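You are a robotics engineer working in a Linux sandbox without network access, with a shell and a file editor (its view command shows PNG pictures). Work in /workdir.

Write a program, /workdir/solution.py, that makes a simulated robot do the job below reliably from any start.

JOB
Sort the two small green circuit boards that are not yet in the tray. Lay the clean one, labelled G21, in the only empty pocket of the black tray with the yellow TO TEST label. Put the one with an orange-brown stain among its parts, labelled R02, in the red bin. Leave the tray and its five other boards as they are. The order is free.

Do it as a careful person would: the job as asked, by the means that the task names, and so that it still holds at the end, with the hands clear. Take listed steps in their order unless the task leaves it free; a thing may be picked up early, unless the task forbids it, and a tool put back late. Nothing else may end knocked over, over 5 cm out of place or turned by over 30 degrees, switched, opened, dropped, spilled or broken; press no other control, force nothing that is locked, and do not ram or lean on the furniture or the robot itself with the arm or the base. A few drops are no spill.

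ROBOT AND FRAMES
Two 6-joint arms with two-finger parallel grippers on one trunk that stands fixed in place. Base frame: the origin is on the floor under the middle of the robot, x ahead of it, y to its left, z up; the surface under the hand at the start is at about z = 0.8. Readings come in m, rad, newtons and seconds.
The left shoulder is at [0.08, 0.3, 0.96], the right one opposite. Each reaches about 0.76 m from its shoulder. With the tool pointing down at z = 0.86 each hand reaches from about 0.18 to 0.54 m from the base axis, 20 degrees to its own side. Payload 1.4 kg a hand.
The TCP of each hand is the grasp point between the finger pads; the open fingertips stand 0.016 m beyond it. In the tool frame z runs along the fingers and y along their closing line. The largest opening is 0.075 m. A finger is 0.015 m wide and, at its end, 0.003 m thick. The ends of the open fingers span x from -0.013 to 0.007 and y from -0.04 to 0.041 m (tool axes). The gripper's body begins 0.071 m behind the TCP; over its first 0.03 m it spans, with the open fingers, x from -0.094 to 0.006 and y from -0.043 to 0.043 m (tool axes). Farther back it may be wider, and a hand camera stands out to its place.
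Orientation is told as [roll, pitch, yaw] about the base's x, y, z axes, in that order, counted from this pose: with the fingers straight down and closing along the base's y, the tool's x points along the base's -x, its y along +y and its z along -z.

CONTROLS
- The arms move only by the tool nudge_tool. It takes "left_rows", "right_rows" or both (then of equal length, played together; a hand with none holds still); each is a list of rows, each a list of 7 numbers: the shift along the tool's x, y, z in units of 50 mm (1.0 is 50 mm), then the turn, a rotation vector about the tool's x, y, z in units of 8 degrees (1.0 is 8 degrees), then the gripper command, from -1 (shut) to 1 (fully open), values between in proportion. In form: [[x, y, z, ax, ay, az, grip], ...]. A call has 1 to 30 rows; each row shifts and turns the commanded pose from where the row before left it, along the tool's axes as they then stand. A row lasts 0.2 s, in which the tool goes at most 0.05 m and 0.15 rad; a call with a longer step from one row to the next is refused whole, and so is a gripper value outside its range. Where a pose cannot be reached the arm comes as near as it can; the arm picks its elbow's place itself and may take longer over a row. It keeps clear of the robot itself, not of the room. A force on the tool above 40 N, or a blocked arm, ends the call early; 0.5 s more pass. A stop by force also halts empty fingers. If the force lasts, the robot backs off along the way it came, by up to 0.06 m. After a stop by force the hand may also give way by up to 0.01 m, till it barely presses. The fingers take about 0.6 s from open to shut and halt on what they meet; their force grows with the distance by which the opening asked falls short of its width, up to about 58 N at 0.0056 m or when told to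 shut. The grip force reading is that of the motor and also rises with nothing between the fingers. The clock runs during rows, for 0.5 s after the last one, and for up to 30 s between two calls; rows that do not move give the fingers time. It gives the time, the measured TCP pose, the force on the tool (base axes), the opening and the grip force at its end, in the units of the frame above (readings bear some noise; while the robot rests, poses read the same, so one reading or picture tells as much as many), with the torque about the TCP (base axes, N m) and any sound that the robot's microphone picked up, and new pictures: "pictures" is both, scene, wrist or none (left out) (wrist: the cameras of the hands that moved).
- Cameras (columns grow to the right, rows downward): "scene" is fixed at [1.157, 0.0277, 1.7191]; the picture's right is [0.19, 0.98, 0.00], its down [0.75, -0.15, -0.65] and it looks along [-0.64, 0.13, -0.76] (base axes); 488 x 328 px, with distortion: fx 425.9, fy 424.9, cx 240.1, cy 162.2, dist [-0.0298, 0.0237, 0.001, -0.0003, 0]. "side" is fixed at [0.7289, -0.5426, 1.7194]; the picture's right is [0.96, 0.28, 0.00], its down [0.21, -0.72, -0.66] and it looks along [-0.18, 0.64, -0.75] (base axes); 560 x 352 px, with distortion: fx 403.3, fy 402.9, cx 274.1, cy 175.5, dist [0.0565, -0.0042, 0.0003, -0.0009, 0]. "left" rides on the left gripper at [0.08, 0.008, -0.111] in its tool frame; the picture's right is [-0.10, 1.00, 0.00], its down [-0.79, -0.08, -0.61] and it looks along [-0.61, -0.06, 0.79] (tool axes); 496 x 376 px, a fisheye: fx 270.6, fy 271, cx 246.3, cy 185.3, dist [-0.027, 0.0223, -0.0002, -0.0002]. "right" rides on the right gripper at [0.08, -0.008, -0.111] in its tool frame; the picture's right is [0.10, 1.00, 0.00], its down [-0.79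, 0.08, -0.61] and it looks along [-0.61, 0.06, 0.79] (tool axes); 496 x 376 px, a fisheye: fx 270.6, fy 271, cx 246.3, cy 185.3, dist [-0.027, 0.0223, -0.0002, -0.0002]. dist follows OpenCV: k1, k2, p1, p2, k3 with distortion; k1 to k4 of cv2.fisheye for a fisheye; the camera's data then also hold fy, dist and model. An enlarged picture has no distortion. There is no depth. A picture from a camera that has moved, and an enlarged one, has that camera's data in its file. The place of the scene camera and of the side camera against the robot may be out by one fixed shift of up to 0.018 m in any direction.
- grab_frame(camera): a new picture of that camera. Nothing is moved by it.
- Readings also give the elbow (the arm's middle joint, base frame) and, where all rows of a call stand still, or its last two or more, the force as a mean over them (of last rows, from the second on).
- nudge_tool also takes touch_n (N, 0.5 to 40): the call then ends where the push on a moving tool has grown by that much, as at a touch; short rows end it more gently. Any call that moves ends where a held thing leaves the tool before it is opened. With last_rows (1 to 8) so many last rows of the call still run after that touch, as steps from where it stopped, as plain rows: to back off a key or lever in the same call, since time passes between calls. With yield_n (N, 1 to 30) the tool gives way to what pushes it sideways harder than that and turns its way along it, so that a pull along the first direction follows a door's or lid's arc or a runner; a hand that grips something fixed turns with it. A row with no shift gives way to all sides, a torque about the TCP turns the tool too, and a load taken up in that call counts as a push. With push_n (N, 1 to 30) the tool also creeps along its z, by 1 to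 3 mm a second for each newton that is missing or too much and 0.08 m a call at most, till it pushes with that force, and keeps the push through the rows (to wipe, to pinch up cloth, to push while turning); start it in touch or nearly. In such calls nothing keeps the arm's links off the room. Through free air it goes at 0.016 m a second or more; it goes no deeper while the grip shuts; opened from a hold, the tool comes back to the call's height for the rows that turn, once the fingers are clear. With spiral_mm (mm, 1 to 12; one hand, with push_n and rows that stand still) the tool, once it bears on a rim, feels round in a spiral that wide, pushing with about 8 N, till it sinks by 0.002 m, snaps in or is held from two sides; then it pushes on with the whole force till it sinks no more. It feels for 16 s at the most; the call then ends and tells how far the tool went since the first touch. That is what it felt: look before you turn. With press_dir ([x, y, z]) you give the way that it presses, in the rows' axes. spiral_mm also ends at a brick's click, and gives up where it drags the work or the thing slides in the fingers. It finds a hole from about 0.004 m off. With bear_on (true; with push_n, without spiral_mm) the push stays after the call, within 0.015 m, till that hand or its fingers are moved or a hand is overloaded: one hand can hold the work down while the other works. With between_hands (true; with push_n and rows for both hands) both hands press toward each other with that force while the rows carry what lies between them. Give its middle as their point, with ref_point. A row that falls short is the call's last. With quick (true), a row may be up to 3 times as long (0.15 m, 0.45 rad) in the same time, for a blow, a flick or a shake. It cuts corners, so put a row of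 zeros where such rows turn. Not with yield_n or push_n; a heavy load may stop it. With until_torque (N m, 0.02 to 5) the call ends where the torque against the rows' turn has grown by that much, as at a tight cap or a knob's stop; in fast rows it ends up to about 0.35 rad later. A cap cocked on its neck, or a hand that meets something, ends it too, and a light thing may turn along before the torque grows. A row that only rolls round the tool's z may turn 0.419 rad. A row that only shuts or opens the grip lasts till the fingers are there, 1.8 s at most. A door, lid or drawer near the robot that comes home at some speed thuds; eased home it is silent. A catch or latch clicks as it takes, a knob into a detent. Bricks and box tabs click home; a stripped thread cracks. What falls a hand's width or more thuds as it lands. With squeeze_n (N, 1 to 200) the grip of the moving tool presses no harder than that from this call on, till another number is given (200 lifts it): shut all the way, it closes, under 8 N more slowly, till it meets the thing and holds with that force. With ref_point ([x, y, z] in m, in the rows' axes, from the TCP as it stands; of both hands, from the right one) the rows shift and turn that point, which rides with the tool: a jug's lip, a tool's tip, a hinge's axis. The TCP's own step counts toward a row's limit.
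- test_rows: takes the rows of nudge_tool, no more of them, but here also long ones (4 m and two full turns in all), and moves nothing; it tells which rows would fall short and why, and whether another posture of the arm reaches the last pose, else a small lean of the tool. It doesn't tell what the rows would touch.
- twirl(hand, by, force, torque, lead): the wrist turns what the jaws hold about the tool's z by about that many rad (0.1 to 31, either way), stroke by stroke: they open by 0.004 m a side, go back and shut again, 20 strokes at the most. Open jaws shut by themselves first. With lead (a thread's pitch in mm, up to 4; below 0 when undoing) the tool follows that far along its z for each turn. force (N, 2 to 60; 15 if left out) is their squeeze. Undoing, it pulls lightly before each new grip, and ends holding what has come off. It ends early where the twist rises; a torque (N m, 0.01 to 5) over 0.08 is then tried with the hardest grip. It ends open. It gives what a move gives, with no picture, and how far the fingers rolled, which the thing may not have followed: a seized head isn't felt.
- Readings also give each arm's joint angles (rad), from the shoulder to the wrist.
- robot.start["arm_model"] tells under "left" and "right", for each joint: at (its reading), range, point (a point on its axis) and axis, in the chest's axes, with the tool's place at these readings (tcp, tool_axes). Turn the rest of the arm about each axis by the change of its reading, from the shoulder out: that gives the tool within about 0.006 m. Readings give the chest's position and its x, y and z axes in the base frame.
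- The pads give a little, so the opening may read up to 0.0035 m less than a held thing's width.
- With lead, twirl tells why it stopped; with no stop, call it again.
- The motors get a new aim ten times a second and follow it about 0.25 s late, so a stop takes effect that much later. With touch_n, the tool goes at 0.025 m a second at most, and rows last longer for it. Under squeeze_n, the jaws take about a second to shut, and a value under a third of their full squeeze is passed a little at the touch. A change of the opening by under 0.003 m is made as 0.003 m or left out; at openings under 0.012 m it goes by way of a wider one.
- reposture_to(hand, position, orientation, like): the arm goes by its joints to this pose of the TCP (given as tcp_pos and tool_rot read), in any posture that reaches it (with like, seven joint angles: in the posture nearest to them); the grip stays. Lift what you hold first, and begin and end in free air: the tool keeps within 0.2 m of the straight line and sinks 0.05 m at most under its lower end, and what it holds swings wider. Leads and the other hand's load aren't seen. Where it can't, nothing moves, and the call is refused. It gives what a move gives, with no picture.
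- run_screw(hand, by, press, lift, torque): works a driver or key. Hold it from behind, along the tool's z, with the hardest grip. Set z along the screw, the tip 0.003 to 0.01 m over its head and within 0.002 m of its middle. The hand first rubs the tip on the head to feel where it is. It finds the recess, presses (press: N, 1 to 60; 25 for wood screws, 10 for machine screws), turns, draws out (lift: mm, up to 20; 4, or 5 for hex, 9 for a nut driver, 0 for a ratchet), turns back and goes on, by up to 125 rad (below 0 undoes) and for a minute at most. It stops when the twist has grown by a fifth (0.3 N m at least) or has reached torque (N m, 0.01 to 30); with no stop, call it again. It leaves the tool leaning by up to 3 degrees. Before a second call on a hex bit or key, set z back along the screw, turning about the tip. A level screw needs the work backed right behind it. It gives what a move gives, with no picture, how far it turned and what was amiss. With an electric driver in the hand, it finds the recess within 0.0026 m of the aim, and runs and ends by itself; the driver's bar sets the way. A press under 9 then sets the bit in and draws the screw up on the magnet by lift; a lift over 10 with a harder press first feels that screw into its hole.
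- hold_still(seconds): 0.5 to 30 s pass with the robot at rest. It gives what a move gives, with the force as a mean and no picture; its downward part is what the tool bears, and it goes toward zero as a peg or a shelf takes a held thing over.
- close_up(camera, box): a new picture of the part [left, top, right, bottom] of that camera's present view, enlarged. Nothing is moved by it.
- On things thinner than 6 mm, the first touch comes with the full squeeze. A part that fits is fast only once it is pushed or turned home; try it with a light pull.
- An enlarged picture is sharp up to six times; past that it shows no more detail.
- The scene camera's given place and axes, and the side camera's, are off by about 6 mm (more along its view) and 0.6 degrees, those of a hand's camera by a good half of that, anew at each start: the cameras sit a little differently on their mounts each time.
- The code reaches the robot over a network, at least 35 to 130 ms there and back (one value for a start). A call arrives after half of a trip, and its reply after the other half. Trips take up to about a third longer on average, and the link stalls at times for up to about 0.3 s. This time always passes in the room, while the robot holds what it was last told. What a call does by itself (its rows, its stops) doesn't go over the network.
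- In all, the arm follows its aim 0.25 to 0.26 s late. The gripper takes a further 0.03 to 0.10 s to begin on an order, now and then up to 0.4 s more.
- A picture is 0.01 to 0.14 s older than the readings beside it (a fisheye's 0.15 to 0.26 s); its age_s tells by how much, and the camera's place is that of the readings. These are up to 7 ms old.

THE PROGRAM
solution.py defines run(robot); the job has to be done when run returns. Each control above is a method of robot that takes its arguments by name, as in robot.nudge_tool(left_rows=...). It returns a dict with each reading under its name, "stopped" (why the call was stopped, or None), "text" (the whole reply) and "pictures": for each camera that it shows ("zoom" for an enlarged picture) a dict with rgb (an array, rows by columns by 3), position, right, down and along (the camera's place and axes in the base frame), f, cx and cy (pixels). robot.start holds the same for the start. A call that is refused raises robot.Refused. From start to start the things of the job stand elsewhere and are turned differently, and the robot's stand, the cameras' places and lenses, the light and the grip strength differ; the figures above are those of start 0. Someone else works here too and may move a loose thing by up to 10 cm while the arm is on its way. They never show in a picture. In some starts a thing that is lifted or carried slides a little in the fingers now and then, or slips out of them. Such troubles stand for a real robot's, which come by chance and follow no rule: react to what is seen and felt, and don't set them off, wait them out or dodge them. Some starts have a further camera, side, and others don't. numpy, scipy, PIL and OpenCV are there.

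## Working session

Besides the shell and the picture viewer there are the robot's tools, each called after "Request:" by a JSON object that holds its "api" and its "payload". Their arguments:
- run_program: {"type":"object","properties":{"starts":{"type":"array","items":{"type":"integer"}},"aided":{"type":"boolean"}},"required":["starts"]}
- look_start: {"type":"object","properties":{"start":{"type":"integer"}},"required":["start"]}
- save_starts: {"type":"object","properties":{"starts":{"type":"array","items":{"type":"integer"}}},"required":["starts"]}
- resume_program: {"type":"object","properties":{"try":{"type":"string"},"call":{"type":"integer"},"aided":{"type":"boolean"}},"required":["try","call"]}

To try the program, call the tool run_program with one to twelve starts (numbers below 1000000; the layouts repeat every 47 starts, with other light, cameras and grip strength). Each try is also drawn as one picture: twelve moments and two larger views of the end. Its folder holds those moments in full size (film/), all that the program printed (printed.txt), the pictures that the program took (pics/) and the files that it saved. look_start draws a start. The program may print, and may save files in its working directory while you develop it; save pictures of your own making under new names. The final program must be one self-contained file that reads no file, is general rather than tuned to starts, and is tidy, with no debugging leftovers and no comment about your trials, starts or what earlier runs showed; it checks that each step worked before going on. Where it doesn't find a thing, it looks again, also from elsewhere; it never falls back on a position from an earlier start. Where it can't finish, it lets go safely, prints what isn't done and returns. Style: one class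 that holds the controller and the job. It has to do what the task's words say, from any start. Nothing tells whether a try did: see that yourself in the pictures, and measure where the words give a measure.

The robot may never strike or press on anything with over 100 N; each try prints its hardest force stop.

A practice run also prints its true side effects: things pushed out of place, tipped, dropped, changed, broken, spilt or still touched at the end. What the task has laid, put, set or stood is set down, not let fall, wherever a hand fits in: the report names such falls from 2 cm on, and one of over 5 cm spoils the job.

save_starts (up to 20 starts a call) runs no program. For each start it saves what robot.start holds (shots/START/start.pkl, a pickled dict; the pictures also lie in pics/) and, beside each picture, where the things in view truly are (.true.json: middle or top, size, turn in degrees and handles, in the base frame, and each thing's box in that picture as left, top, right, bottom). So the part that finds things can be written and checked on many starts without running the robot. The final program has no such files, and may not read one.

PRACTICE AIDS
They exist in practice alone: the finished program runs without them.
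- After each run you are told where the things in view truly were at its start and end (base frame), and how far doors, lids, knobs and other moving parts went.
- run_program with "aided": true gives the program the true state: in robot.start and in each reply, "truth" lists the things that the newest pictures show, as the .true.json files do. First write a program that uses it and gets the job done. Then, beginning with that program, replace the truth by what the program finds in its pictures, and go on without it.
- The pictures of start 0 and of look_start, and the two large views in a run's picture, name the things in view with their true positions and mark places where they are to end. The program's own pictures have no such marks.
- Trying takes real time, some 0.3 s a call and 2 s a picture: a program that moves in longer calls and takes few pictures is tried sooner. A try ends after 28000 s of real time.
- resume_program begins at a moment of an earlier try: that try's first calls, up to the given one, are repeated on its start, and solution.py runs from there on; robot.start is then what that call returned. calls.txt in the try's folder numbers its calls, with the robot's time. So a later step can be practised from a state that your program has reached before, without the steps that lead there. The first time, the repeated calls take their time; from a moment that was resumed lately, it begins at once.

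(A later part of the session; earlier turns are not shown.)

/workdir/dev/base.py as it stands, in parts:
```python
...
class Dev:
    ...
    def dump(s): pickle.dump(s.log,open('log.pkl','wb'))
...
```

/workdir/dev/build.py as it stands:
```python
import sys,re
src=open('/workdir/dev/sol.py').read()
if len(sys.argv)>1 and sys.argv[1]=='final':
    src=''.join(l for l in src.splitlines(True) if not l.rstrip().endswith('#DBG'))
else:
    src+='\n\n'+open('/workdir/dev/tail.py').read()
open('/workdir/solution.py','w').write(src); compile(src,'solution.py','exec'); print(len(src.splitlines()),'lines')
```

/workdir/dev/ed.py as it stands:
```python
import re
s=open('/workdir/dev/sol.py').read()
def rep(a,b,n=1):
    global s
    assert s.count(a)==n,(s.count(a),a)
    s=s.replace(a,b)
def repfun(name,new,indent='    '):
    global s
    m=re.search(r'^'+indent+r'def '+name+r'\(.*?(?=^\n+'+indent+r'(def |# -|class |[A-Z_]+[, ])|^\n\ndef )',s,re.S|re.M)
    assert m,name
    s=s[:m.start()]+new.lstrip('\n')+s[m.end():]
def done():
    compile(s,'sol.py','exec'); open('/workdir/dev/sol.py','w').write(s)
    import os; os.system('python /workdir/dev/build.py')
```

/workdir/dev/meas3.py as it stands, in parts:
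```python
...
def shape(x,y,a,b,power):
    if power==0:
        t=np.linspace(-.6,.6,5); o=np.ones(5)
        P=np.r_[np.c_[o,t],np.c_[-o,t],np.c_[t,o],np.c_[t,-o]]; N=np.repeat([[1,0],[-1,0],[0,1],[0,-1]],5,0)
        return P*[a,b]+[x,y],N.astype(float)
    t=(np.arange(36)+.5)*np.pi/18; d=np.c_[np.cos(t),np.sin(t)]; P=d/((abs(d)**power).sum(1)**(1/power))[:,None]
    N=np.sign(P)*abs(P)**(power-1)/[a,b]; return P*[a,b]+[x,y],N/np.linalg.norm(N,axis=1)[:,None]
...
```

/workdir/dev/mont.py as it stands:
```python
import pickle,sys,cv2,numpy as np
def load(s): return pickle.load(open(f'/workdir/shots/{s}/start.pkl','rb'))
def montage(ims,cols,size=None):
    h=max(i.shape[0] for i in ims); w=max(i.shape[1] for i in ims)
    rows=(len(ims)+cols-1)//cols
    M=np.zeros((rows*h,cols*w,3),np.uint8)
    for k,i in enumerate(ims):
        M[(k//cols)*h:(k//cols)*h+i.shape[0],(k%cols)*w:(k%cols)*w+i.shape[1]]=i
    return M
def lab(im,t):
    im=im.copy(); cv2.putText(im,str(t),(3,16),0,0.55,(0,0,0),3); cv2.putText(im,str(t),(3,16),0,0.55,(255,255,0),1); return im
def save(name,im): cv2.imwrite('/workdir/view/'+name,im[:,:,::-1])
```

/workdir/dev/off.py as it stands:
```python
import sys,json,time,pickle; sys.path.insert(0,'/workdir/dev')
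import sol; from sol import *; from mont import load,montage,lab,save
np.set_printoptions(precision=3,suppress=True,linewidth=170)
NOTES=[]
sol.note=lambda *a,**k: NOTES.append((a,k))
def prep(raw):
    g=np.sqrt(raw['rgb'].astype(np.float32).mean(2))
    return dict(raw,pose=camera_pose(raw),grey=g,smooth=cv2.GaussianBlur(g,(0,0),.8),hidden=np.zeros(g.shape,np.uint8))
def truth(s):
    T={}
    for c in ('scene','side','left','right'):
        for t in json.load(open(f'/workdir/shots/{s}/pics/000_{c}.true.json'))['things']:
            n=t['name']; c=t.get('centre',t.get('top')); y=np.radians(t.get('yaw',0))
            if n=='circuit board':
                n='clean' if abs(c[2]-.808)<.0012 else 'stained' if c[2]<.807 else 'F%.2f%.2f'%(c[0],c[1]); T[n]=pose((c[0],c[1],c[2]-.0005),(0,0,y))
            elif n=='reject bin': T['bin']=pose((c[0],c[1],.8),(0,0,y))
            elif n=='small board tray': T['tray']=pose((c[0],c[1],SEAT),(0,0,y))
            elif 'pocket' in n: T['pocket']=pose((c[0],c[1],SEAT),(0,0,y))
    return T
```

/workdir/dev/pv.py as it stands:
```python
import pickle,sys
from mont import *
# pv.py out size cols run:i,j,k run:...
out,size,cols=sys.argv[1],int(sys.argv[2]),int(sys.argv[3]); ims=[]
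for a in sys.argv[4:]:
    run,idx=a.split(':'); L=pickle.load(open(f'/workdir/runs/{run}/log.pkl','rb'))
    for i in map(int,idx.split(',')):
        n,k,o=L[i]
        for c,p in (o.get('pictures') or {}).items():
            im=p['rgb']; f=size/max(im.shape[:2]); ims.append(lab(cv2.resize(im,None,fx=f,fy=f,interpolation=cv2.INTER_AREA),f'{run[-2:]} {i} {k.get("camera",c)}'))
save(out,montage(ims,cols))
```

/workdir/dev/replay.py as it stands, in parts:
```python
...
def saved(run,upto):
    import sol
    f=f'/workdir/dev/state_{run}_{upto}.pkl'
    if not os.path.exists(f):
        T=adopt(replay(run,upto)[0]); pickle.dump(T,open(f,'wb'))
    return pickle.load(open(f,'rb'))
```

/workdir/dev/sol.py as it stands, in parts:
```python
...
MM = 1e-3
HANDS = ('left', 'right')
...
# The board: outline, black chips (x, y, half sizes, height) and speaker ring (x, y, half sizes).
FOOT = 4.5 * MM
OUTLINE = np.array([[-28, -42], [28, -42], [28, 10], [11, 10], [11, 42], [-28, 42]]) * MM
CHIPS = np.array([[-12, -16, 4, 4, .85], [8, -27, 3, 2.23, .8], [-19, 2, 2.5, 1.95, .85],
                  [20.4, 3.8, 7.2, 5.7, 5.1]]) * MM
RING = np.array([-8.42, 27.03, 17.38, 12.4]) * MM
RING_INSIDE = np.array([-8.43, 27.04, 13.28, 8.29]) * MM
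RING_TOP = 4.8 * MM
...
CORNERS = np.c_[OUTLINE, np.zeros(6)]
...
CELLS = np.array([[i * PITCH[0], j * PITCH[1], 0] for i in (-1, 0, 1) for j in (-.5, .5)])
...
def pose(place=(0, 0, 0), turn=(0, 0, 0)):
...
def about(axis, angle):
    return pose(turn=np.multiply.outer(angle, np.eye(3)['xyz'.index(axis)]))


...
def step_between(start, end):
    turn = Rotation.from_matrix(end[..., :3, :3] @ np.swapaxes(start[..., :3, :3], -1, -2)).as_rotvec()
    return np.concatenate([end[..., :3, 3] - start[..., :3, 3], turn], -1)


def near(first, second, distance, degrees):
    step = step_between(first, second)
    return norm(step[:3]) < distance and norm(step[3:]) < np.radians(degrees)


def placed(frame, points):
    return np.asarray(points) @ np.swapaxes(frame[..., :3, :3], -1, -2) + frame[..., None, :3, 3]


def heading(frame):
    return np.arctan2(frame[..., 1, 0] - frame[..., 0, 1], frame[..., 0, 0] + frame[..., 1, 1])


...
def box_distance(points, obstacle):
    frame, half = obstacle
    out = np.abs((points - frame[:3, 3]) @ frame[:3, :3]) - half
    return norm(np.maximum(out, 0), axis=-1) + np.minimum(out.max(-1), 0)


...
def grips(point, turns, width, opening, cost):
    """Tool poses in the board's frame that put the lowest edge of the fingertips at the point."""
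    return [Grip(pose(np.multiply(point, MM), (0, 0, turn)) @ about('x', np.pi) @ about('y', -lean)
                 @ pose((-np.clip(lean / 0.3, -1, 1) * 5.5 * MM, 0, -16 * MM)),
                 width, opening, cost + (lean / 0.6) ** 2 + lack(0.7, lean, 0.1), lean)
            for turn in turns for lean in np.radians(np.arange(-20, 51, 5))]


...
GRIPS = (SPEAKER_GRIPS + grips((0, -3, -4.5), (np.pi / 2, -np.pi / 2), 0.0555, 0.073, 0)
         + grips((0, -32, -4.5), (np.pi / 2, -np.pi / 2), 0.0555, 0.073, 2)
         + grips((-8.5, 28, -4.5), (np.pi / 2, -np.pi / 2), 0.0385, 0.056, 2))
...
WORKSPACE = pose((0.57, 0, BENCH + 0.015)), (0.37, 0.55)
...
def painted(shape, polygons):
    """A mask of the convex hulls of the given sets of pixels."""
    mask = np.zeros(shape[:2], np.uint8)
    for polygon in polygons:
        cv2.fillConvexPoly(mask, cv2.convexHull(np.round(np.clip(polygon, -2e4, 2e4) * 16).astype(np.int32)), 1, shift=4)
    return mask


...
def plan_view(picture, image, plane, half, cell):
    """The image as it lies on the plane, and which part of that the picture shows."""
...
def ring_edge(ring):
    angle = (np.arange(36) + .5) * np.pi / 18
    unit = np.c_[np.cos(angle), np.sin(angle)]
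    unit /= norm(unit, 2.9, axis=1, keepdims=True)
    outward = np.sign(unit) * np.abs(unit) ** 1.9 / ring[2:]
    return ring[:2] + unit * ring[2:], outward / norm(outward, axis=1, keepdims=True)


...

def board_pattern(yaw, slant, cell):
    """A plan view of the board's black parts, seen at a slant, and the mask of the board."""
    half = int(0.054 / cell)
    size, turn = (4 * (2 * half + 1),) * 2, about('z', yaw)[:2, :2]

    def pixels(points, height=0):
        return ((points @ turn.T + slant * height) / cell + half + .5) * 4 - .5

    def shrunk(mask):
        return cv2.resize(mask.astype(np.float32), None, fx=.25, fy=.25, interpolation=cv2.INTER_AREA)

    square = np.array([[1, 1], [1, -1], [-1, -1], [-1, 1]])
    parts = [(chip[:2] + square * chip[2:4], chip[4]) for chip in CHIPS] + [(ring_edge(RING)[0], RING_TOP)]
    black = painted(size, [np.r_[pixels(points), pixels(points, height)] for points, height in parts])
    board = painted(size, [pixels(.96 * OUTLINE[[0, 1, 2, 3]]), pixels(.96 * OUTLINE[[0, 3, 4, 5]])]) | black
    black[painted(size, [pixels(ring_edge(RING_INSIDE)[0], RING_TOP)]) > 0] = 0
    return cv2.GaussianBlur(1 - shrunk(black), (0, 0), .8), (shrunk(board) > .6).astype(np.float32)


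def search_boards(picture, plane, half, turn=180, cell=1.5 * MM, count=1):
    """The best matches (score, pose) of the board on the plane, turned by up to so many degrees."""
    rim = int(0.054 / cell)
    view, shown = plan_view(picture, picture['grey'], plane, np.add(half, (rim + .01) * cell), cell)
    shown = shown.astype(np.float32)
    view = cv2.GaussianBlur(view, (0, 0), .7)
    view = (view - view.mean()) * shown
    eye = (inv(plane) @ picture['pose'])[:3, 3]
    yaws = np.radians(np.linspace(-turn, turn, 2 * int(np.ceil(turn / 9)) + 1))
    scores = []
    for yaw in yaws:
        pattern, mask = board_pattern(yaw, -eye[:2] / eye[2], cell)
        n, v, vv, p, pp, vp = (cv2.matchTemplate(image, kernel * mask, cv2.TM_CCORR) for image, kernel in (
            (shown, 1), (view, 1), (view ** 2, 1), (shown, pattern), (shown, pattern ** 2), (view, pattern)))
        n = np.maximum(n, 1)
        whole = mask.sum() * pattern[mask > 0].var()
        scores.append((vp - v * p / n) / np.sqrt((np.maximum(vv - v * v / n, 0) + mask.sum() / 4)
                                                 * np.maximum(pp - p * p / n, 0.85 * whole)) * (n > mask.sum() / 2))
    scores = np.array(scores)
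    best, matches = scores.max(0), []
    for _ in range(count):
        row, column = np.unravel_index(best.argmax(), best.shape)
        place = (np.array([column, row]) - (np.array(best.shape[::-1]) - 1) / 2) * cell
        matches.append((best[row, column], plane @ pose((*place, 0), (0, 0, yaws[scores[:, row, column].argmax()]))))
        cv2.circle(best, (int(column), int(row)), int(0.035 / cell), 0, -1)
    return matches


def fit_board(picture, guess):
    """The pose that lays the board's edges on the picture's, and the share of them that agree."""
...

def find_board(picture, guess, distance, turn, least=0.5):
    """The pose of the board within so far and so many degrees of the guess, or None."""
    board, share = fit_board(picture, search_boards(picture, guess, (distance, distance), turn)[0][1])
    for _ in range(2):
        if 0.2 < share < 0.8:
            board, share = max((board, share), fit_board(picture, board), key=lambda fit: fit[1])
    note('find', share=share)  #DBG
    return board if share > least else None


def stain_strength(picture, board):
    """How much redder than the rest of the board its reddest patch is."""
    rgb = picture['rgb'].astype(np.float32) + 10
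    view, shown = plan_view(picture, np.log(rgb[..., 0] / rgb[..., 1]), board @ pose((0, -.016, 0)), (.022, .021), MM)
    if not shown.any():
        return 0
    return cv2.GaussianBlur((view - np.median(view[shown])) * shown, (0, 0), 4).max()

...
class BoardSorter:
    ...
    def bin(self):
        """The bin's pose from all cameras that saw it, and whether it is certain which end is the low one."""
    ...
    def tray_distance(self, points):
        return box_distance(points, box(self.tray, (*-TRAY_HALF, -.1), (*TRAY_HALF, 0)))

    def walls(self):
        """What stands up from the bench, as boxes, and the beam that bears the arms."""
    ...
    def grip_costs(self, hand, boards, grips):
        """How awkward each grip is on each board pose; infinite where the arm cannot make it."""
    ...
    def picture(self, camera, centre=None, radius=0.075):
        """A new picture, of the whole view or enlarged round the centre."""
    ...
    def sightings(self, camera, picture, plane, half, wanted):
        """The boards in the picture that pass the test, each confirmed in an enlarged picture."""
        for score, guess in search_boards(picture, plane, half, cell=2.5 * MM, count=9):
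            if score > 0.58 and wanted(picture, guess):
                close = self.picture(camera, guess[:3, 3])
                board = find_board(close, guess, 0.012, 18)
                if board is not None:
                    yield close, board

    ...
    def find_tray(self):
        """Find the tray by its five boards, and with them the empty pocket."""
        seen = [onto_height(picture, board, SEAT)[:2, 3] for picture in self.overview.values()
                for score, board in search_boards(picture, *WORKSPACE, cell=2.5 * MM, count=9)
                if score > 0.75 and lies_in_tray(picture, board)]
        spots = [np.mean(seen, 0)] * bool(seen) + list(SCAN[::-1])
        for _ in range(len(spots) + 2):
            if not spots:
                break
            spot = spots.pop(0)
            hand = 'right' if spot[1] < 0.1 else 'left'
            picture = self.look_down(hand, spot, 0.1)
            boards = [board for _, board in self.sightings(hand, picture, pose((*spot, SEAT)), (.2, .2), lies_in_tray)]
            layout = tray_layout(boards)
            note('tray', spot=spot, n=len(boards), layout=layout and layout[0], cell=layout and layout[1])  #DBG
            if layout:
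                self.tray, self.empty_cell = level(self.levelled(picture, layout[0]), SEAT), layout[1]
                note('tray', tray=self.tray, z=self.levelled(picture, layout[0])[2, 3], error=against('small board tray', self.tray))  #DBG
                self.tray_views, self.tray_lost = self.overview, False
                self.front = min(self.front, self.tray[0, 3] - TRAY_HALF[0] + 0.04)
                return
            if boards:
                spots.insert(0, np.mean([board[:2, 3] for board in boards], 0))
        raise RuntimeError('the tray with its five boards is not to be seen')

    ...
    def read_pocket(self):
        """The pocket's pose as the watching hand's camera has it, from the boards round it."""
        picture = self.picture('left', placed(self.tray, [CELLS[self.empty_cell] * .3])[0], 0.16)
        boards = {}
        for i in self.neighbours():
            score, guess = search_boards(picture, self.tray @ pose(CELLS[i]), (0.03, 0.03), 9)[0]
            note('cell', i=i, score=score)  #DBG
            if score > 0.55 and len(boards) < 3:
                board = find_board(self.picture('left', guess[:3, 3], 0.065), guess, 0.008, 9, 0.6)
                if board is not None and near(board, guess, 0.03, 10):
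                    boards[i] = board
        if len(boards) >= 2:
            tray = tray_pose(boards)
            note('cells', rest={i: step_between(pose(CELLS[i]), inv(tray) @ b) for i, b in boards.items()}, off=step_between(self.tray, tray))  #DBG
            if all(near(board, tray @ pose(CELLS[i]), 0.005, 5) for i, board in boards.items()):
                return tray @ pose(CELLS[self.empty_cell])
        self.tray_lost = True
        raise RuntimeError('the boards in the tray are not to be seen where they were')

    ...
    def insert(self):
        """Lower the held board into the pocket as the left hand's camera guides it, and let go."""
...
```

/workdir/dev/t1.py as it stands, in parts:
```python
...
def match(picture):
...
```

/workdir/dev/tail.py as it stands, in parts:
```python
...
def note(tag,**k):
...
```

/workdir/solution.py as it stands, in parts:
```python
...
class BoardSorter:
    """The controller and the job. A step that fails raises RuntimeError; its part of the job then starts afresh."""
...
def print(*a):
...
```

```bash
cd /workdir/dev; awk '$1>=56 && $1<=72' ../runs/011_start13/notes.txt | cut -c1-220 | grep -v -e ' bin best' -e afar; echo ------; awk '$1>=86 && $1<=236' ../runs/011_start0/notes.txt | grep -v -e ' bin best' -e afar -e posture -e ' close stain' -e ' travel' -e fingers\ hand| cut -c1-200
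```

```text
 58 tray alike=[1 0.999]
 59 find share=1
 60 find share=0.974
 60 posture cost=0.333 q=[0.63 0.89 0.77 0.64 1.53 -1.91]
 60 travel hand=right way=0 swing=[0 0] room=0.0348 cost=1.88
 63 fingers hand=right share=0.833 correction=[-4.81 -2.03 0.286]
 64 find share=1
 64 close stain=0.03 board=<0.6495 -0.0058 0.8016 y-141.9 t3.9>
 65 find share=1
 65 anchor camera=scene shift=[21.7 -12.3]
 66 find share=0.974
 66 anchor camera=side shift=[20 3.42]
 66 located board=<0.6567 0.0074 0.7991 y-141.9 t0.0> error=(10.7 2.4 -8.9|-0.0 0.0 1.1) bin=(8.2 1.9 -63.0|0.0 0.0 0.1)
 66 plan costs=[inf 17.8 inf] hand=left grip=edge-3:-90 lean 45 place=<0.5300 0.0200 0.8045 y180.0 t0.0> n=846
 66 travel hand=right way=0 swing=[0 0] room=0.059 cost=1.88
 69 travel hand=left way=0 swing=[0 0.17] room=0.0468 cost=1.26
 72 find share=0.158
 72 PRINT text=Trouble: the board is not where it was.
------
 89 find share=0.934
 89 pick error=(-0.2 -8.3 52.0|-1.5 -0.2 4.2) height=52.3 true=[528.  60. 808.] y179.0 t0
 91 approach err=(-0.9 1.9 6.3|0.3 -0.5 0.0) lag=[-4 14 -4 -1 -3 -3]
 92 find share=0.849
 92 pick error=(1.4 7.6 24.5|1.0 -1.4 0.1) height=24.4 true=[528.  60. 808.] y179.0 t0
 94 approach err=(1.5 0.4 3.0|-0.0 -0.2 -0.1) lag=[-4 12 10 -11 -6 -4]
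 95 find share=0.816
 95 pick error=(0.1 0.5 13.5|-0.2 0.2 -0.1) height=13.4 true=[528.  60. 808.] y179.0 t0
 97 find share=0.818
 97 pick error=(1.6 0.6 1.4|-0.2 0.5 0.2) height=1.41 true=[528.  60. 808.] y179.0 t0
 98 closed gap=24.2 force=34.8
100 find share=0.872
100 load off=(2.4 -0.4 -1.8|0.1 0.2 0.4) gap=24.2
101 PRINT text=Trouble: the board slipped out of the fingers.
106 tray alike=[0.997 0.998]
107 find share=0.987
108 find share=0.849
111 find share=0.98
111 located board=<0.5931 -0.0061 0.8024 y172.1 t0.0> error=(15.1 1.9 -5.6|0.0 0.0 -3.9) bin=(-7.5 -1.5 -63.0|0.0 0.0 -0.1)
111 plan costs=[18.6 25.5 25.5] hand=right grip=speaker+0 lean 50 n=846
114 find share=0.868
114 pick error=(8.1 2.2 56.1|-1.9 -0.9 -0.7) height=56.1 true=[578.  -8. 808.] y176.0 t0
116 approach err=(-2.2 5.6 1.2|0.5 -0.4 0.6) lag=[-13 18 -1 5 -2 -5]
117 find share=0.283
117 PRINT text=Trouble: the board is not where it was.
123 tray alike=[0.997 0.998]
124 find share=0.987
125 find share=0.842
129 find share=1
129 located board=<0.5766 -0.0145 0.8013 y172.4 t0.0> error=(-1.4 -6.5 -6.7|0.0 0.0 -3.6) bin=(-8.0 -2.6 -63.0|0.0 0.0 0.7)
129 plan costs=[17 23.9 23.9] hand=right grip=speaker+0 lean 50 n=828
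132 find share=0.908
132 pick error=(-8.8 1.8 59.7|-1.6 -1.9 0.5) height=59.5 true=[578.  -8. 808.] y176.0 t0
134 approach err=(-1.4 -2.3 -1.7|-0.4 0.1 -0.1) lag=[-13 20 -11 8 -7 -2]
135 find share=0.191
135 PRINT text=Trouble: the board is not where it was.
141 tray alike=[0.997 0.998]
142 find share=0.993
143 find share=0.849
146 find share=1
146 located board=<0.5912 -0.0048 0.8030 y172.2 t0.0> error=(13.2 3.2 -5.0|0.0 0.0 -3.8) bin=(-8.0 -1.5 -63.0|0.0 0.0 -0.3)
146 plan costs=[11.6 18.3 18] hand=right grip=speaker+0 lean 45 n=846
149 find share=0.901
149 pick error=(8.6 4.4 58.7|-1.0 -1.2 -0.2) height=58.6 true=[578.  -8. 808.] y176.0 t0
151 approach err=(-0.4 1.3 0.4|0.2 -0.2 -0.2) lag=[-15 21 -14 11 -10 -8]
152 find share=0.849
152 pick error=(-1.4 6.4 11.0|0.2 0.3 0.3) height=10.8 true=[578.  -8. 808.] y176.0 t0
154 approach err=(1.1 0.1 -0.0|0.2 0.3 0.2) lag=[-12 17 -3 4 -2 -7]
155 find share=0.862
155 pick error=(0.5 -0.9 12.4|0.1 -0.1 -0.4) height=12.5 true=[578.  -8. 808.] y176.0 t0
157 find share=0.78
157 pick error=(1.8 -0.5 1.2|0.4 -0.1 0.4) height=1.18 true=[578.  -8. 808.] y176.0 t0
158 closed gap=24.2 force=34.6
160 find share=0.759
160 load off=(2.0 -0.5 -1.3|-0.9 -0.0 0.0) gap=24.2
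162 find share=0.823
162 load off=(2.1 -0.6 -1.3|-0.9 -0.1 0.1) gap=24.2
166 tray alike=[0.907 0.978]
167 cell i=2 score=0.425
167 cell i=5 score=0.804
168 find share=0.763
168 cell i=0 score=0.788
169 find share=0.678
169 cell i=3 score=0.381
169 cell i=1 score=0.602
170 find share=0.276
170 cells rest={5:(-0.2 -0.1 0.0|-0.2 -0.1 0.3) 0:(0.2 0.1 -0.0|0.2 0.1 -0.3)} off=(-11.2 4.0 -10.0|0.2 2.6 3.8)
171 find share=0.789
171 sight offset=(-3.6 -3.1 61.4|2.4 2.0 0.9) true=[-4. -3. 67.] y-180.0 t3
173 approach err=(-2.4 0.3 -1.0|-0.2 0.3 -0.3) lag=[-15 21 -11 2 -8 -11]
174 cell i=2 score=0.784
175 find share=0.724
175 cell i=5 score=0.354
175 cell i=0 score=0.786
176 find share=0.664
176 cell i=3 score=0.301
176 cell i=1 score=0.452
176 cells rest={2:(-0.1 -0.1 -0.0|-0.1 -0.1 0.2) 0:(0.1 0.1 0.0|0.1 -0.1 0.1)} off=(-11.6 4.5 -10.0|0.1 2.4 3.5)
177 find share=0.746
177 sight offset=(2.0 -0.9 22.2|0.8 0.2 -0.2) true=[ 3. -3. 30.] y179.0 t1
177 lined offsets=[2.09 22.9] aim=<0.6338 -0.1435 0.8356 y175.0 t3.5> pocket=(-0.2 0.7 -0.3|-0.1 -0.2 -0.2)
179 approach err=(0.2 -1.1 0.4|0.1 0.0 0.3) lag=[-12 23 -13 4 -1 -6]
180 cell i=2 score=0.79
181 find share=0.73
181 cell i=5 score=0.368
181 cell i=0 score=0.784
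182 find share=0.204
182 cell i=3 score=0.288
182 cell i=1 score=0.443
182 PRINT text=Trouble: the boards in the tray are not to be seen where they were.
188 find share=0.766
188 load off=(2.0 -0.5 -1.4|-0.7 -0.0 0.1) gap=24.2
190 approach err=(0.2 1.8 -1.4|-0.0 -0.2 -0.1) lag=[-15 16 -8 6 -6 -9]
201 find share=0.961
202 find share=0.954
203 find share=0.914
204 find share=0.891
205 find share=0.941
205 tray spot=[0.72 -0.197] n=5 layout=<0.7017 -0.2023 0.8245 y175.9 t4.3> cell=4
205 tray tray=<0.7154 -0.2045 0.8365 y175.9 t0.0> z=0.831 error=(11.4 -4.5 4.5|0.0 0.0 -4.1)
206 find share=0.98
207 find share=0.987
210 find share=1
210 located board=<0.5811 0.0245 0.8033 y-180.0 t0.0> error=(14.1 2.5 -4.7|0.0 0.0 -4.0) bin=(-8.0 -2.1 -63.0|0.0 0.0 -0.1)
210 plan costs=[4.23] hand=right grip=speaker+0 lean 40 n=846
213 find share=0.961
213 pick error=(7.3 3.2 54.9|-0.6 -1.2 -0.7) height=55 true=[567.  22. 808.] y-176.0 t0
215 approach err=(0.3 -1.1 -1.3|-0.2 0.0 -0.1) lag=[-14 14 -9 6 -8 -8]
216 find share=0.875
216 pick error=(-0.0 1.8 13.0|-0.3 -0.4 0.5) height=12.9 true=[567.  22. 808.] y-176.0 t0
218 find share=0.841
218 pick error=(0.3 2.2 1.6|-0.5 0.0 0.6) height=1.49 true=[567.  22. 808.] y-176.0 t0
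219 closed gap=24.2 force=34.7
221 find share=0.872
221 load off=(1.8 -0.6 -1.2|-0.4 -0.2 -0.7) gap=24.2
222 PRINT text=Trouble: the board slipped out of the fingers.
227 tray alike=[0.994 0.997]
228 find share=0.993
229 find share=0.75
233 find share=0.993
233 located board=<0.5976 -0.0208 0.8019 y172.9 t0.0> error=(1.6 -3.8 -6.1|0.0 0.0 -4.1) bin=(-8.0 -2.5 -63.0|0.0 0.0 0.6)
233 plan costs=[inf inf inf] hand=right grip=speaker+0 lean -20 n=828
233 PRINT text=Trouble: no grip reaches the clean board.
```

```bash
cd /workdir/dev; python pv.py a.png 420 4 011_start13:70,71 011_start0:116,134,166,179,180,181; grep -n -B6 Trouble ../runs/011_start18/notes.txt | cut -c1-200
```

```text
28- 22 anchor camera=side shift=[-23 -14.7]
29- 22 located board=<0.5457 0.2420 0.8085 y-34.1 t0.0> error=(3.7 -7.0 3.5|-0.0 -0.0 2.9) bin=(4.2 1.4 -62.0|0.0 0.0 0.1)
30- 22 grip hand=left cost=0.19 grip=edge0:-90 lean 15
31- 23 travel hand=left way=0 swing=[0 0] room=0.0547 cost=0.63
32- 25 fingers hand=left share=0.712 correction=[0.0266 3.13 0.445]
33- 26 find share=0.0789
34: 26 PRINT text=Trouble: the board is not where it was.
```

View /workdir/view/a.png

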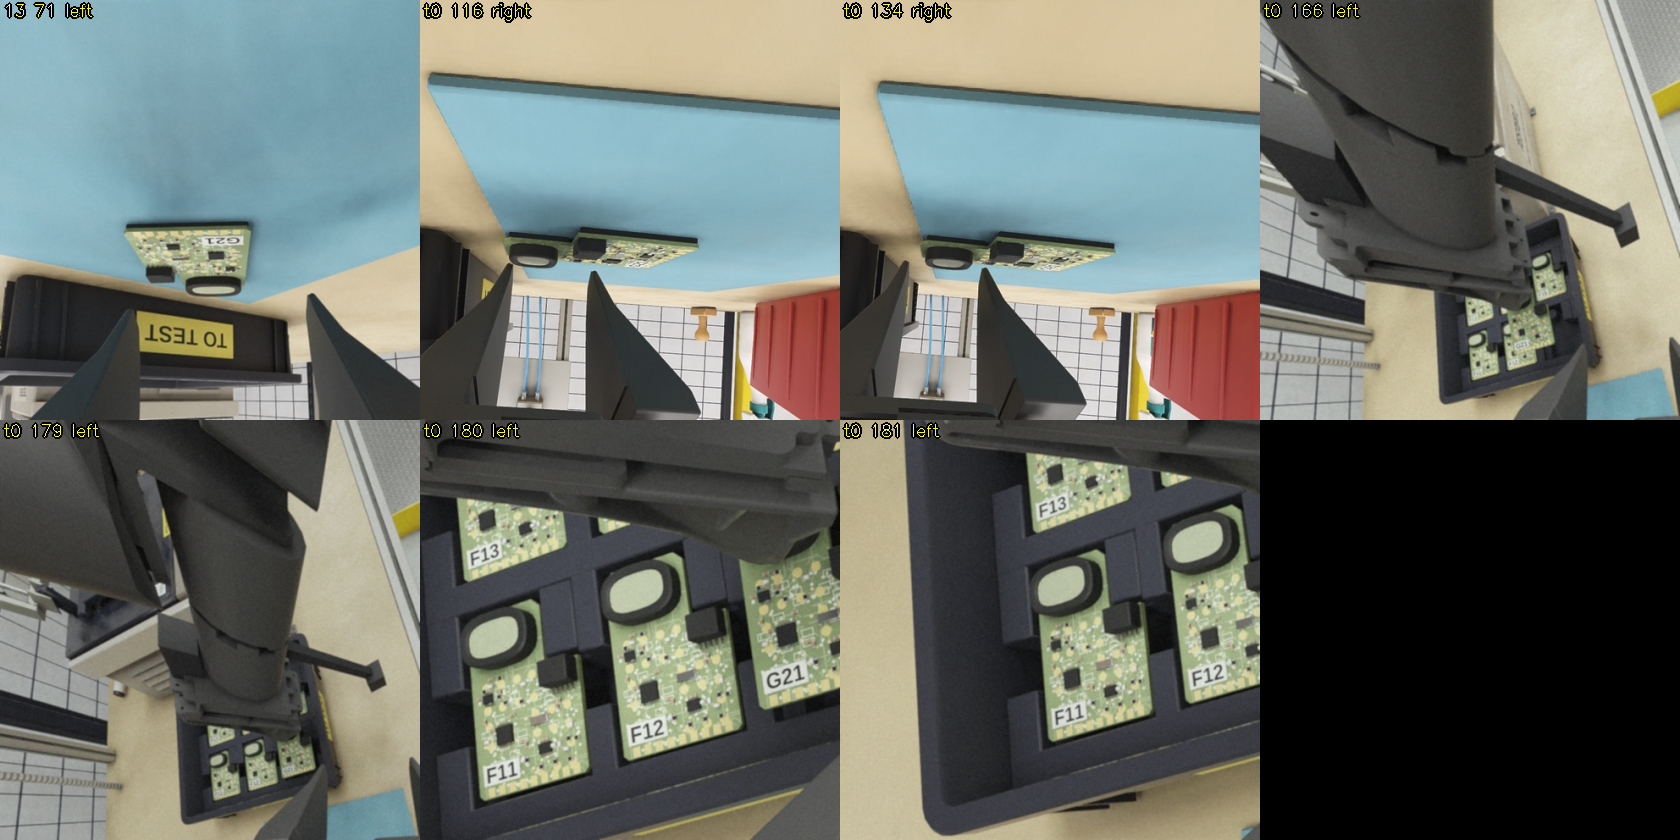

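```bash
cd /workdir/dev; cat > mkset.py <<'EOF'
"""Collect (picture, guess, distance, turn, result, caller) of every find_board call of logged runs."""
import pickle,types,sys,numpy as np,os
class Stop(BaseException): pass
def collect(run):
    L=pickle.load(open(f'/workdir/runs/{run}/log.pkl','rb'))
    src=open(f'/workdir/runs/{run}/solution.py').read().split('import pickle as _pickle')[0]
    M=types.ModuleType('m'); M.note=lambda *a,**k:None; M.describe=M.against=M.true_board=lambda *a:None; M.print=lambda *a:None
    exec(src,M.__dict__); out=[]
    class R:
        start=L[0][2]; Refused=KeyError; i=0
        def __getattr__(s,n):
            def f(**k):
                s.i+=1
                if s.i>=min(len(L),240) or L[s.i][0]!=n: raise Stop
                return L[s.i][2]
            return f
    r=R(); fb=M.find_board
    def find(p,g,*a,**k):
        b=fb(p,g,*a,**k); q={k:v for k,v in p.items() if k not in('grey','smooth')}
        out.append(dict(run=run,call=r.i,picture=q,guess=g,args=a,board=b,caller=sys._getframe(1).f_code.co_name,cam=L[r.i][1].get('camera'))); return b
    M.find_board=find
    try: M.BoardSorter(r).run()
    except Stop: pass
    pickle.dump(out,open(f'/workdir/dev/set/{run}.pkl','wb')); print(run,r.i,len(out))
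os.makedirs('/workdir/dev/set',exist_ok=True)
for run in sys.argv[1:]: collect(run)
EOF
(OMP_NUM_THREADS=1 python mkset.py 011_start0 011_start9 009_start2 010_start1 &  OMP_NUM_THREADS=1 python mkset.py 011_start13 011_start18 009_start3 010_start20; wait); du -sh set; df -h /workdir | tail -1
```

```text
011_start0 240 76
011_start9 150 56
009_start2 128 42
010_start1 240 82
011_start13 240 65
011_start18 168 57
009_start3 97 36
010_start20 240 85
436M	set
/dev/vda        252G  3.7G   78G   5% /
```

```bash
cd /workdir/dev; cp sol.py sol_v3.py; cat > e2.py <<'EOF'
from ed import *
repfun('board_pattern','''
def board_pattern(board, eye, cell):
    """How the board's black parts appear from the eye on the plane z = 0, and the mask of the board."""
    half = int(0.054 / cell)

    def drawn(*prisms):
        polygons = []
        for outline, *heights in prisms:
            rays = placed(board, np.concatenate([np.insert(outline, 2, z, 1) for z in heights])) - eye
            polygons.append((((eye - rays * eye[2] / rays[:, 2:])[:, :2]) / cell + half + .5) * 4 - .5)
        return painted((4 * (2 * half + 1),) * 2, polygons)

    def shrunk(mask):
        return cv2.resize(mask.astype(np.float32), None, fx=.25, fy=.25, interpolation=cv2.INTER_AREA)

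    square = np.array([[1, 1], [1, -1], [-1, -1], [-1, 1]])
    plate, foot = (drawn(*((.96 * OUTLINE[part], 0, -depth) for part in ([0, 1, 2, 3], [0, 3, 4, 5])))
                   for depth in (PLATE, FOOT))
    black = drawn(*((chip[:2] + square * chip[2:4], 0, chip[4]) for chip in CHIPS), (ring_edge(RING)[0], 0, RING_TOP))
    black |= foot - plate & foot
    mask = plate | black
    black[drawn((ring_edge(RING_INSIDE)[0], RING_TOP)) > 0] = 0
    return cv2.GaussianBlur(1 - shrunk(black), (0, 0), .8), (shrunk(mask) > .6).astype(np.float32)
'''.replace('foot - plate & foot','foot > plate'),indent='')
repfun('search_boards','''
def turned(board, degrees):
    """The board's pose turned in its own plane, in steps, by up to so many degrees either way."""
    return board @ about('z', np.radians(np.linspace(-degrees, degrees, 2 * int(np.ceil(degrees / 9)) + 1)))


def facing(picture, point):
    """The plane through the point that lies square to the camera's line of sight."""
    line = picture['pose'][:3, 3] - point
    return pose(point, Rotation.align_vectors([line], [(0, 0, 1)])[0].as_rotvec())


def search_boards(picture, plane, half, attitudes=None, cell=2.5 * MM, count=1):
    """The best matches (score, pose) of a board with its middle on the plane; it lies flat, or as the attitudes say."""
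    rim = int(0.054 / cell)
    view, shown = plan_view(picture, picture['grey'], plane, np.add(half, (rim + .01) * cell), cell)
    shown = shown.astype(np.float32)
    view = cv2.GaussianBlur(view, (0, 0), .7)
    view = (view - view.mean()) * shown
    eye = (inv(plane) @ picture['pose'])[:3, 3]
    boards = turned(np.eye(4), 180) if attitudes is None else inv(plane) @ attitudes
    boards[:, :3, 3] = 0
    scores = []
    for board in boards:
        pattern, mask = board_pattern(board, eye, cell)
        n, v, vv, p, pp, vp = (cv2.matchTemplate(image, kernel * mask, cv2.TM_CCORR) for image, kernel in (
            (shown, 1), (view, 1), (view ** 2, 1), (shown, pattern), (shown, pattern ** 2), (view, pattern)))
        n = np.maximum(n, 1)
        whole = mask.sum() * pattern[mask > 0].var()
        scores.append((vp - v * p / n) / np.sqrt((np.maximum(vv - v * v / n, 0) + mask.sum() / 4)
                                                 * np.maximum(pp - p * p / n, 0.85 * whole)) * (n > mask.sum() / 2))
    scores = np.array(scores)
    best, matches = scores.max(0), []
    for _ in range(count):
        row, column = np.unravel_index(best.argmax(), best.shape)
        place = (np.array([column, row]) - (np.array(best.shape[::-1]) - 1) / 2) * cell
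        matches.append((best[row, column], plane @ pose((*place, 0)) @ boards[scores[:, row, column].argmax()]))
        cv2.circle(best, (int(column), int(row)), int(0.035 / cell), 0, -1)
    return matches
''',indent='')
repfun('find_board','''
def find_board(picture, guess, distance, turn, least=0.5):
    """The pose of the board within so far and so many degrees of the guess, or None."""
    plane = facing(picture, guess[:3, 3])
    depths = np.array([-.07, 0, .07]) * norm(picture['pose'][:3, 3] - guess[:3, 3])
    matches = [search_boards(picture, plane @ pose((0, 0, depth)), (distance, distance), turned(guess, turn), MM)[0]
               for depth in np.clip(depths, -0.012, 0.012)]
    fits = []
    for _, board in sorted(matches, key=lambda match: -match[0]):
        fits.append(fit_board(picture, board))
        fits.append(fit_board(picture, fits[-1][0]))
        if fits[-1][1] > 0.8:
            break
    board, share = max(fits, key=lambda fit: fit[1])
    note('find', share=share, score=max(m[0] for m in matches))  #DBG
    return board if share > least else None
''',indent='')
rep('FOOT = 4.5 * MM\n','PLATE, FOOT = 1.6 * MM, 4.5 * MM\n')
rep("search_boards(picture, plane, half, cell=2.5 * MM, count=9)","search_boards(picture, plane, half, count=9)")
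rep("search_boards(picture, *WORKSPACE, cell=2.5 * MM, count=9)","search_boards(picture, *WORKSPACE, count=9)")
rep("""            score, guess = search_boards(picture, self.tray @ pose(CELLS[i]), (0.03, 0.03), 9)[0]
""","""            cell = self.tray @ pose(CELLS[i])
            score, guess = search_boards(picture, cell, (0.03, 0.03), turned(cell, 9), 1.5 * MM)[0]
""")
done()
EOF
python e2.py
cat > o6.py <<'EOF'
from off import *
import glob,sol_v3 as old
old.note=sol.note
def loadset(runs=None):
    for f in sorted(glob.glob('set/*.pkl')):
        if runs and not any(r in f for r in runs): continue
        for c in pickle.load(open(f,'rb')):
            g=np.sqrt(c['picture']['rgb'].astype(np.float32).mean(2)); c['picture'].update(grey=g,smooth=cv2.GaussianBlur(g,(0,0),.8)); yield c
def elev(c,b):
    e=(inv(b)@c['picture']['pose'])[:3,3]; return np.degrees(np.arcsin(e[2]/norm(e))),norm(e)
if __name__=='__main__':
  t=0;n=0
  for c in loadset(sys.argv[1:]):
    t0=time.time(); b=find_board(c['picture'],c['guess'],*c['args']); t+=time.time()-t0; n+=1; k=NOTES[-1][1]
    o=c['board']; old.find_board(c['picture'],c['guess'],*c['args']); so=NOTES[-1][1]['share']
    if (o is None)!=(b is None) or o is not None and not near(o,b,.002,1.5) or o is None and c['caller']!='sightings' or k['share']<so-.05:
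        print(c['run'],c['call'],c['caller'],c['cam'],'elev %.0f d %.2f'%elev(c,c['guess']),'old %.2f new %.2f score %.2f'%(so,k['share'],k['score']), None if b is None else step_between(c['guess'] if o is None else o,b)*[1e3,1e3,1e3,57,57,57])
  print(n,t/n)
EOF
OMP_NUM_THREADS=1 python o6.py
```

```text
1384 lines
009_start3 21 anchor side elev 64 d 0.97 old 0.05 new 0.09 score 0.20 None
010_start1 26 see_board left elev 65 d 0.19 old 0.11 new 0.11 score 0.05 None
010_start1 128 read_pocket left elev 44 d 0.37 old 0.40 new 0.34 score 0.58 None
010_start1 181 read_pocket left elev 44 d 0.37 old 0.30 new 0.36 score 0.58 None
010_start1 229 read_pocket left elev 43 d 0.37 old 0.35 new 0.55 score 0.63 [-9.961 12.367 10.761 -1.652 -0.459 -9.383]
010_start20 100 see_board right elev 17 d 0.16 old 0.06 new 0.17 score 0.37 None
011_start0 116 see_board right elev 14 d 0.14 old 0.28 new 0.81 score 0.87 [ 1.532 -4.289  5.923  0.092 -0.642 -0.956]
011_start0 134 see_board right elev 14 d 0.14 old 0.19 new 0.76 score 0.85 [ 0.149 -0.918  5.961  0.158 -0.542 -0.285]
011_start0 169 read_pocket left elev 36 d 0.41 old 0.28 new 0.28 score 0.63 None
011_start0 181 read_pocket left elev 41 d 0.37 old 0.20 new 0.68 score 0.79 [ 13.604  -6.639 -12.751   0.099   2.554   3.566]
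011_start13 71 see_board left elev 25 d 0.20 old 0.16 new 0.97 score 0.83 [ -4.545 -11.689  19.13    0.116  -4.735  -1.113]
011_start13 88 see_board left elev 26 d 0.20 old 0.16 new 0.96 score 0.82 [ -3.975 -13.296  18.255   0.166  -4.68   -1.187]
011_start13 105 see_board left elev 26 d 0.19 old 0.12 new 0.96 score 0.82 [ -4.278 -13.719  17.924   0.241  -4.798  -1.156]
011_start13 122 see_board left elev 26 d 0.20 old 0.15 new 0.97 score 0.81 [ -3.663 -13.977  17.994   0.111  -4.532  -1.068]
011_start13 139 see_board left elev 26 d 0.20 old 0.18 new 0.95 score 0.82 [ -4.925 -13.646  18.537   0.148  -4.668  -1.257]
011_start13 156 see_board left elev 26 d 0.20 old 0.15 new 0.97 score 0.80 [ -4.058 -13.07   20.012   0.284  -4.942  -0.948]
011_start13 173 see_board left elev 25 d 0.20 old 0.12 new 0.97 score 0.81 [ -5.171 -14.152  18.136   0.256  -4.436  -1.478]
011_start13 190 see_board left elev 26 d 0.20 old 0.16 new 0.95 score 0.81 [ -5.228 -15.131  17.679   0.158  -4.484  -1.128]
011_start13 207 see_board left elev 26 d 0.20 old 0.16 new 0.94 score 0.82 [ -4.576 -13.682  18.49    0.181  -4.725  -1.064]
011_start13 224 see_board left elev 25 d 0.20 old 0.14 new 0.97 score 0.79 [ -3.855 -14.626  20.457   0.127  -4.954  -1.146]
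011_start18 25 see_board left elev 54 d 0.19 old 0.08 new 0.20 score 0.27 None
011_start18 139 read_pocket left elev 34 d 0.44 old 0.51 new 0.51 score 0.74 None
011_start18 146 read_pocket left elev 34 d 0.43 old 0.18 new 0.26 score 0.61 None
011_start18 154 read_pocket left elev 34 d 0.43 old 0.23 new 0.23 score 0.62 None
011_start9 112 read_pocket left elev 42 d 0.32 old 0.32 new 0.59 score 0.57 None
011_start9 115 read_pocket left elev 31 d 0.42 old 0.53 new 0.54 score 0.81 None
011_start9 122 read_pocket left elev 31 d 0.42 old 0.38 new 0.38 score 0.76 None
011_start9 129 read_pocket left elev 31 d 0.42 old 0.27 new 0.35 score 0.71 None
011_start9 136 read_pocket left elev 31 d 0.42 old 0.30 new 0.32 score 0.63 None
499 0.11874239430398884
```

```bash
cd /workdir/dev; cat > o7.py <<'EOF'
from off import *
from replay import *
S=saved('010_start13',66)
rng=np.random.default_rng(1); N=3000
B=pose(np.c_[rng.uniform(.5,.74,N),rng.uniform(-.04,.2,N),np.full(N,.8075)],np.outer(rng.uniform(-np.pi,np.pi,N),(0,0,1)))
B=B[(S.tray_distance(placed(B,CORNERS)).min(1)>.003)]
B=B[np.min([box_distance(placed(B,CORNERS),w).min(1) for w in S.walls()],0)>.003]
print(len(B),S.tray[:2,3],S.bin()[0][:2,3])
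def best(G): return np.min([S.grip_costs(h,B,G).min(1) for h in HANDS],0)
d=np.radians
fam={'base':GRIPS}
for a in (20,):
  fam[f'spk{a}']=grips((-8.4,27,0),[t+s*d(a) for t in (0,np.pi) for s in (-1,1)],.0245,.044,3)
  fam[f'spkx{a}']=grips((-8.4,27,0),[t+s*d(a) for t in (np.pi/2,-np.pi/2) for s in (-1,0,1)],.034,.052,3)
  fam[f'end{a}']=grips((-8.5,28,-4.5),[t+s*d(a) for t in (np.pi/2,-np.pi/2) for s in (-1,1)],.0385,.062,3)
  fam[f'mid{a}']=grips((0,-16,-4.5),[t+s*d(a) for t in (np.pi/2,-np.pi/2) for s in (-1,1)],.0555,.075,3)
fam['conn']=grips((20.4,3.8,0),(0,np.pi),.0114,.026,3)
fam['conny']=grips((20.4,3.8,0),(np.pi/2,-np.pi/2),.0144,.029,3)
fam['step']=grips((20,-16,-4.5),(0,np.pi),.052,.07,3)
fam['spk45']=grips((-8.4,27,0),[t+s*d(45) for t in (0,np.pi) for s in (-1,1)],.03,.048,3)
C={k:best(G) for k,G in fam.items()}
xs=np.arange(.5,.75,.03)
def row(name,c): print('%-22s'%name,' '.join('%4.0f'%(100*np.mean(c[(B[:,0,3]>=x)&(B[:,0,3]<x+.03)]==np.inf)) for x in xs[:-1]))
print(' '*22,' '.join('%4.2f'%x for x in xs[:-1]))
for k in C: row('base+'+k,np.minimum(C['base'],C[k]))
row('all',np.min(list(C.values()),0))
pickle.dump((B,C),open('cov.pkl','wb'))
EOF
OMP_NUM_THREADS=2 python o7.py
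```

```text
2782 [ 0.694 -0.192] [0.657 0.321]
                       0.50 0.53 0.56 0.59 0.62 0.65 0.68 0.71
base+base                 0    1    3    5   10   15   45   68
base+spk20                0    0    2    3    4    7   31   59
base+spkx20               0    0    1    2    3   10   36   65
base+end20                0    0    1    3    4   10   37   65
base+mid20                0    0    1    3    5   11   34   65
base+conn                 0    0    1    3    5   10   34   61
base+conny                0    0    2    4    7   11   42   67
base+step                 0    0    1    2    4    8   31   62
base+spk45                0    0    1    1    3    5   24   58
all                       0    0    0    0    0    2    8   44
```

```bash
cd /workdir/dev; cat > o8.py <<'EOF'
from off import *
import itertools
B,C=pickle.load(open('cov.pkl','rb')); xs=np.arange(.5,.75,.03)
def row(name,c): print('%-26s'%name,' '.join('%4.1f'%(100*np.mean(c[(B[:,0,3]>=x)&(B[:,0,3]<x+.03)]==np.inf)) for x in xs[:-1]))
for n in (1,2,3):
  R=[]
  for ks in itertools.combinations([k for k in C if k!='base'],n):
    c=np.min([C['base']]+[C[k] for k in ks],0); R.append((np.mean(c[B[:,0,3]<.71]==np.inf),ks,c))
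  for r in sorted(R,key=lambda r:r[0])[:4]: row('+'.join(r[1]),r[2])
row('step+conn+conny',np.min([C[k] for k in('base','step','conn','conny')],0))
for s in range(34):
    T=truth(s); print(s,'(%.2f %.2f %d)'%(*T['clean'][:2,3],np.degrees(heading(T['clean']))),end=' ') if T['clean'][0,3]>.58 else None
EOF
python o8.py; cat o3.py | head -40
```

```text
spk45                       0.0  0.0  0.6  1.4  2.6  4.9 23.8 58.5
step                        0.0  0.0  0.6  1.7  3.7  8.2 30.9 61.5
spk20                       0.0  0.3  1.7  2.6  4.0  7.2 30.9 58.8
spkx20                      0.0  0.0  0.6  2.3  3.2  9.5 36.1 64.6
step+spk45                  0.0  0.0  0.0  0.0  0.3  3.3 15.8 52.3
conn+spk45                  0.0  0.0  0.0  0.6  0.9  3.9 16.3 51.7
mid20+spk45                 0.0  0.0  0.3  1.1  1.2  3.9 18.1 55.7
spkx20+spk45                0.0  0.0  0.0  0.9  1.7  4.3 22.1 57.8
mid20+step+spk45            0.0  0.0  0.0  0.0  0.0  2.6 10.0 49.5
mid20+conn+spk45            0.0  0.0  0.0  0.6  0.3  3.3 10.9 48.9
spkx20+step+spk45           0.0  0.0  0.0  0.0  0.0  2.6 14.0 51.7
conny+step+spk45            0.0  0.0  0.0  0.0  0.3  2.3 14.0 51.4
step+conn+conny             0.0  0.0  0.3  0.6  1.7  4.6 27.2 59.1
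0 (0.65 0.12 -108) 9 (0.70 0.08 -139) 13 (0.65 0.01 -143) 15 (0.59 -0.01 40) 18 (0.66 0.01 -113) 20 (0.62 -0.08 -17) 29 (0.62 -0.08 -43) from off import *
sol.describe=lambda g:('speaker' if g.width<.03 else 'edge%.0f:'%(placed(g.pose,[[0,0,.016]])[0,1]*100))+'%+d lean %d'%(round(np.degrees(heading(g.pose@about('y',g.lean)@about('x',np.pi)))),round(np.degrees(g.lean)))
class R:
    Refused=KeyError
def make(s):
    d=load(s); T=truth(s); r=R(); r.start=d; b=BoardSorter(r); b.state=dict(d)
    b.overview={c:prep(d['pictures'][c]) for c in b.fixed}; b.bins={'scene':(T['bin'],1)}; b.tray=T['tray']; b.empty_cell=int(np.argmin(norm(placed(b.tray,CELLS)-T['pocket'][:3,3],axis=1)))
    b.front=min(T['stained'][0,3],b.tray[0,3]-TRAY_HALF[0]+.04)
    def put(h,t):
        b.command[h]=t; b.state[h+'_tcp_pos']=t[:3,3]; b.state[h+'_tool_rot']=Rotation.from_matrix((t@about('y',np.pi))[:3,:3]).as_euler('xyz')
    b.put=put; b.follow=lambda h,p:put(h,links(h,np.array(p[-1]))[2])
    for h in HANDS: put(h,PARKED[h])
    return b,T
def last(tag): return [k for a,k in NOTES if a[0]==tag][-1]
if __name__=='__main__':
  print(joints('left',PARKED['left']))
  for s in map(int,sys.argv[1:]) if sys.argv[1:] else range(34):
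    b,T=make(s); t0=time.time()
    c=b.grip_costs('left',T['stained'][None],GRIPS)[0]; g=GRIPS[c.argmin()]
    b.travel('left',joints('left',raised(T['stained']@g.pose,HOVER))[0]); b.load['left']=inv(g.pose); b.state['left_finger_gap']=g.width
    q=b.release_posture('left'); r=last('release'); b.travel('left',lifted(q,BIN_SWING)); tr=last('travel'); b.load['left']=None; b.park('left'); t1=time.time()
    out=f"{s:2d} R02 {c.min():.1f} {sol.describe(g)} drop {r['z']*1e3:.0f} t{r['tilt']:.0f} ap{r['apart']*1e3:.0f} in{r['inside']*1e3:.0f} room{tr['room']*1e3:.0f} | "
    try:
        h,g,place=b.plan_clean(T['clean']); p=last('plan'); out+=f"{np.round(p['costs'],1)} {h} {sol.describe(g)} {None if place is None else (place[:2,3].round(2),round(np.degrees(heading(place))))}"
    except RuntimeError as e: out+=str(e)
    print(out,f'{t1-t0:.1f} {time.time()-t1:.1f}',flush=True)
```

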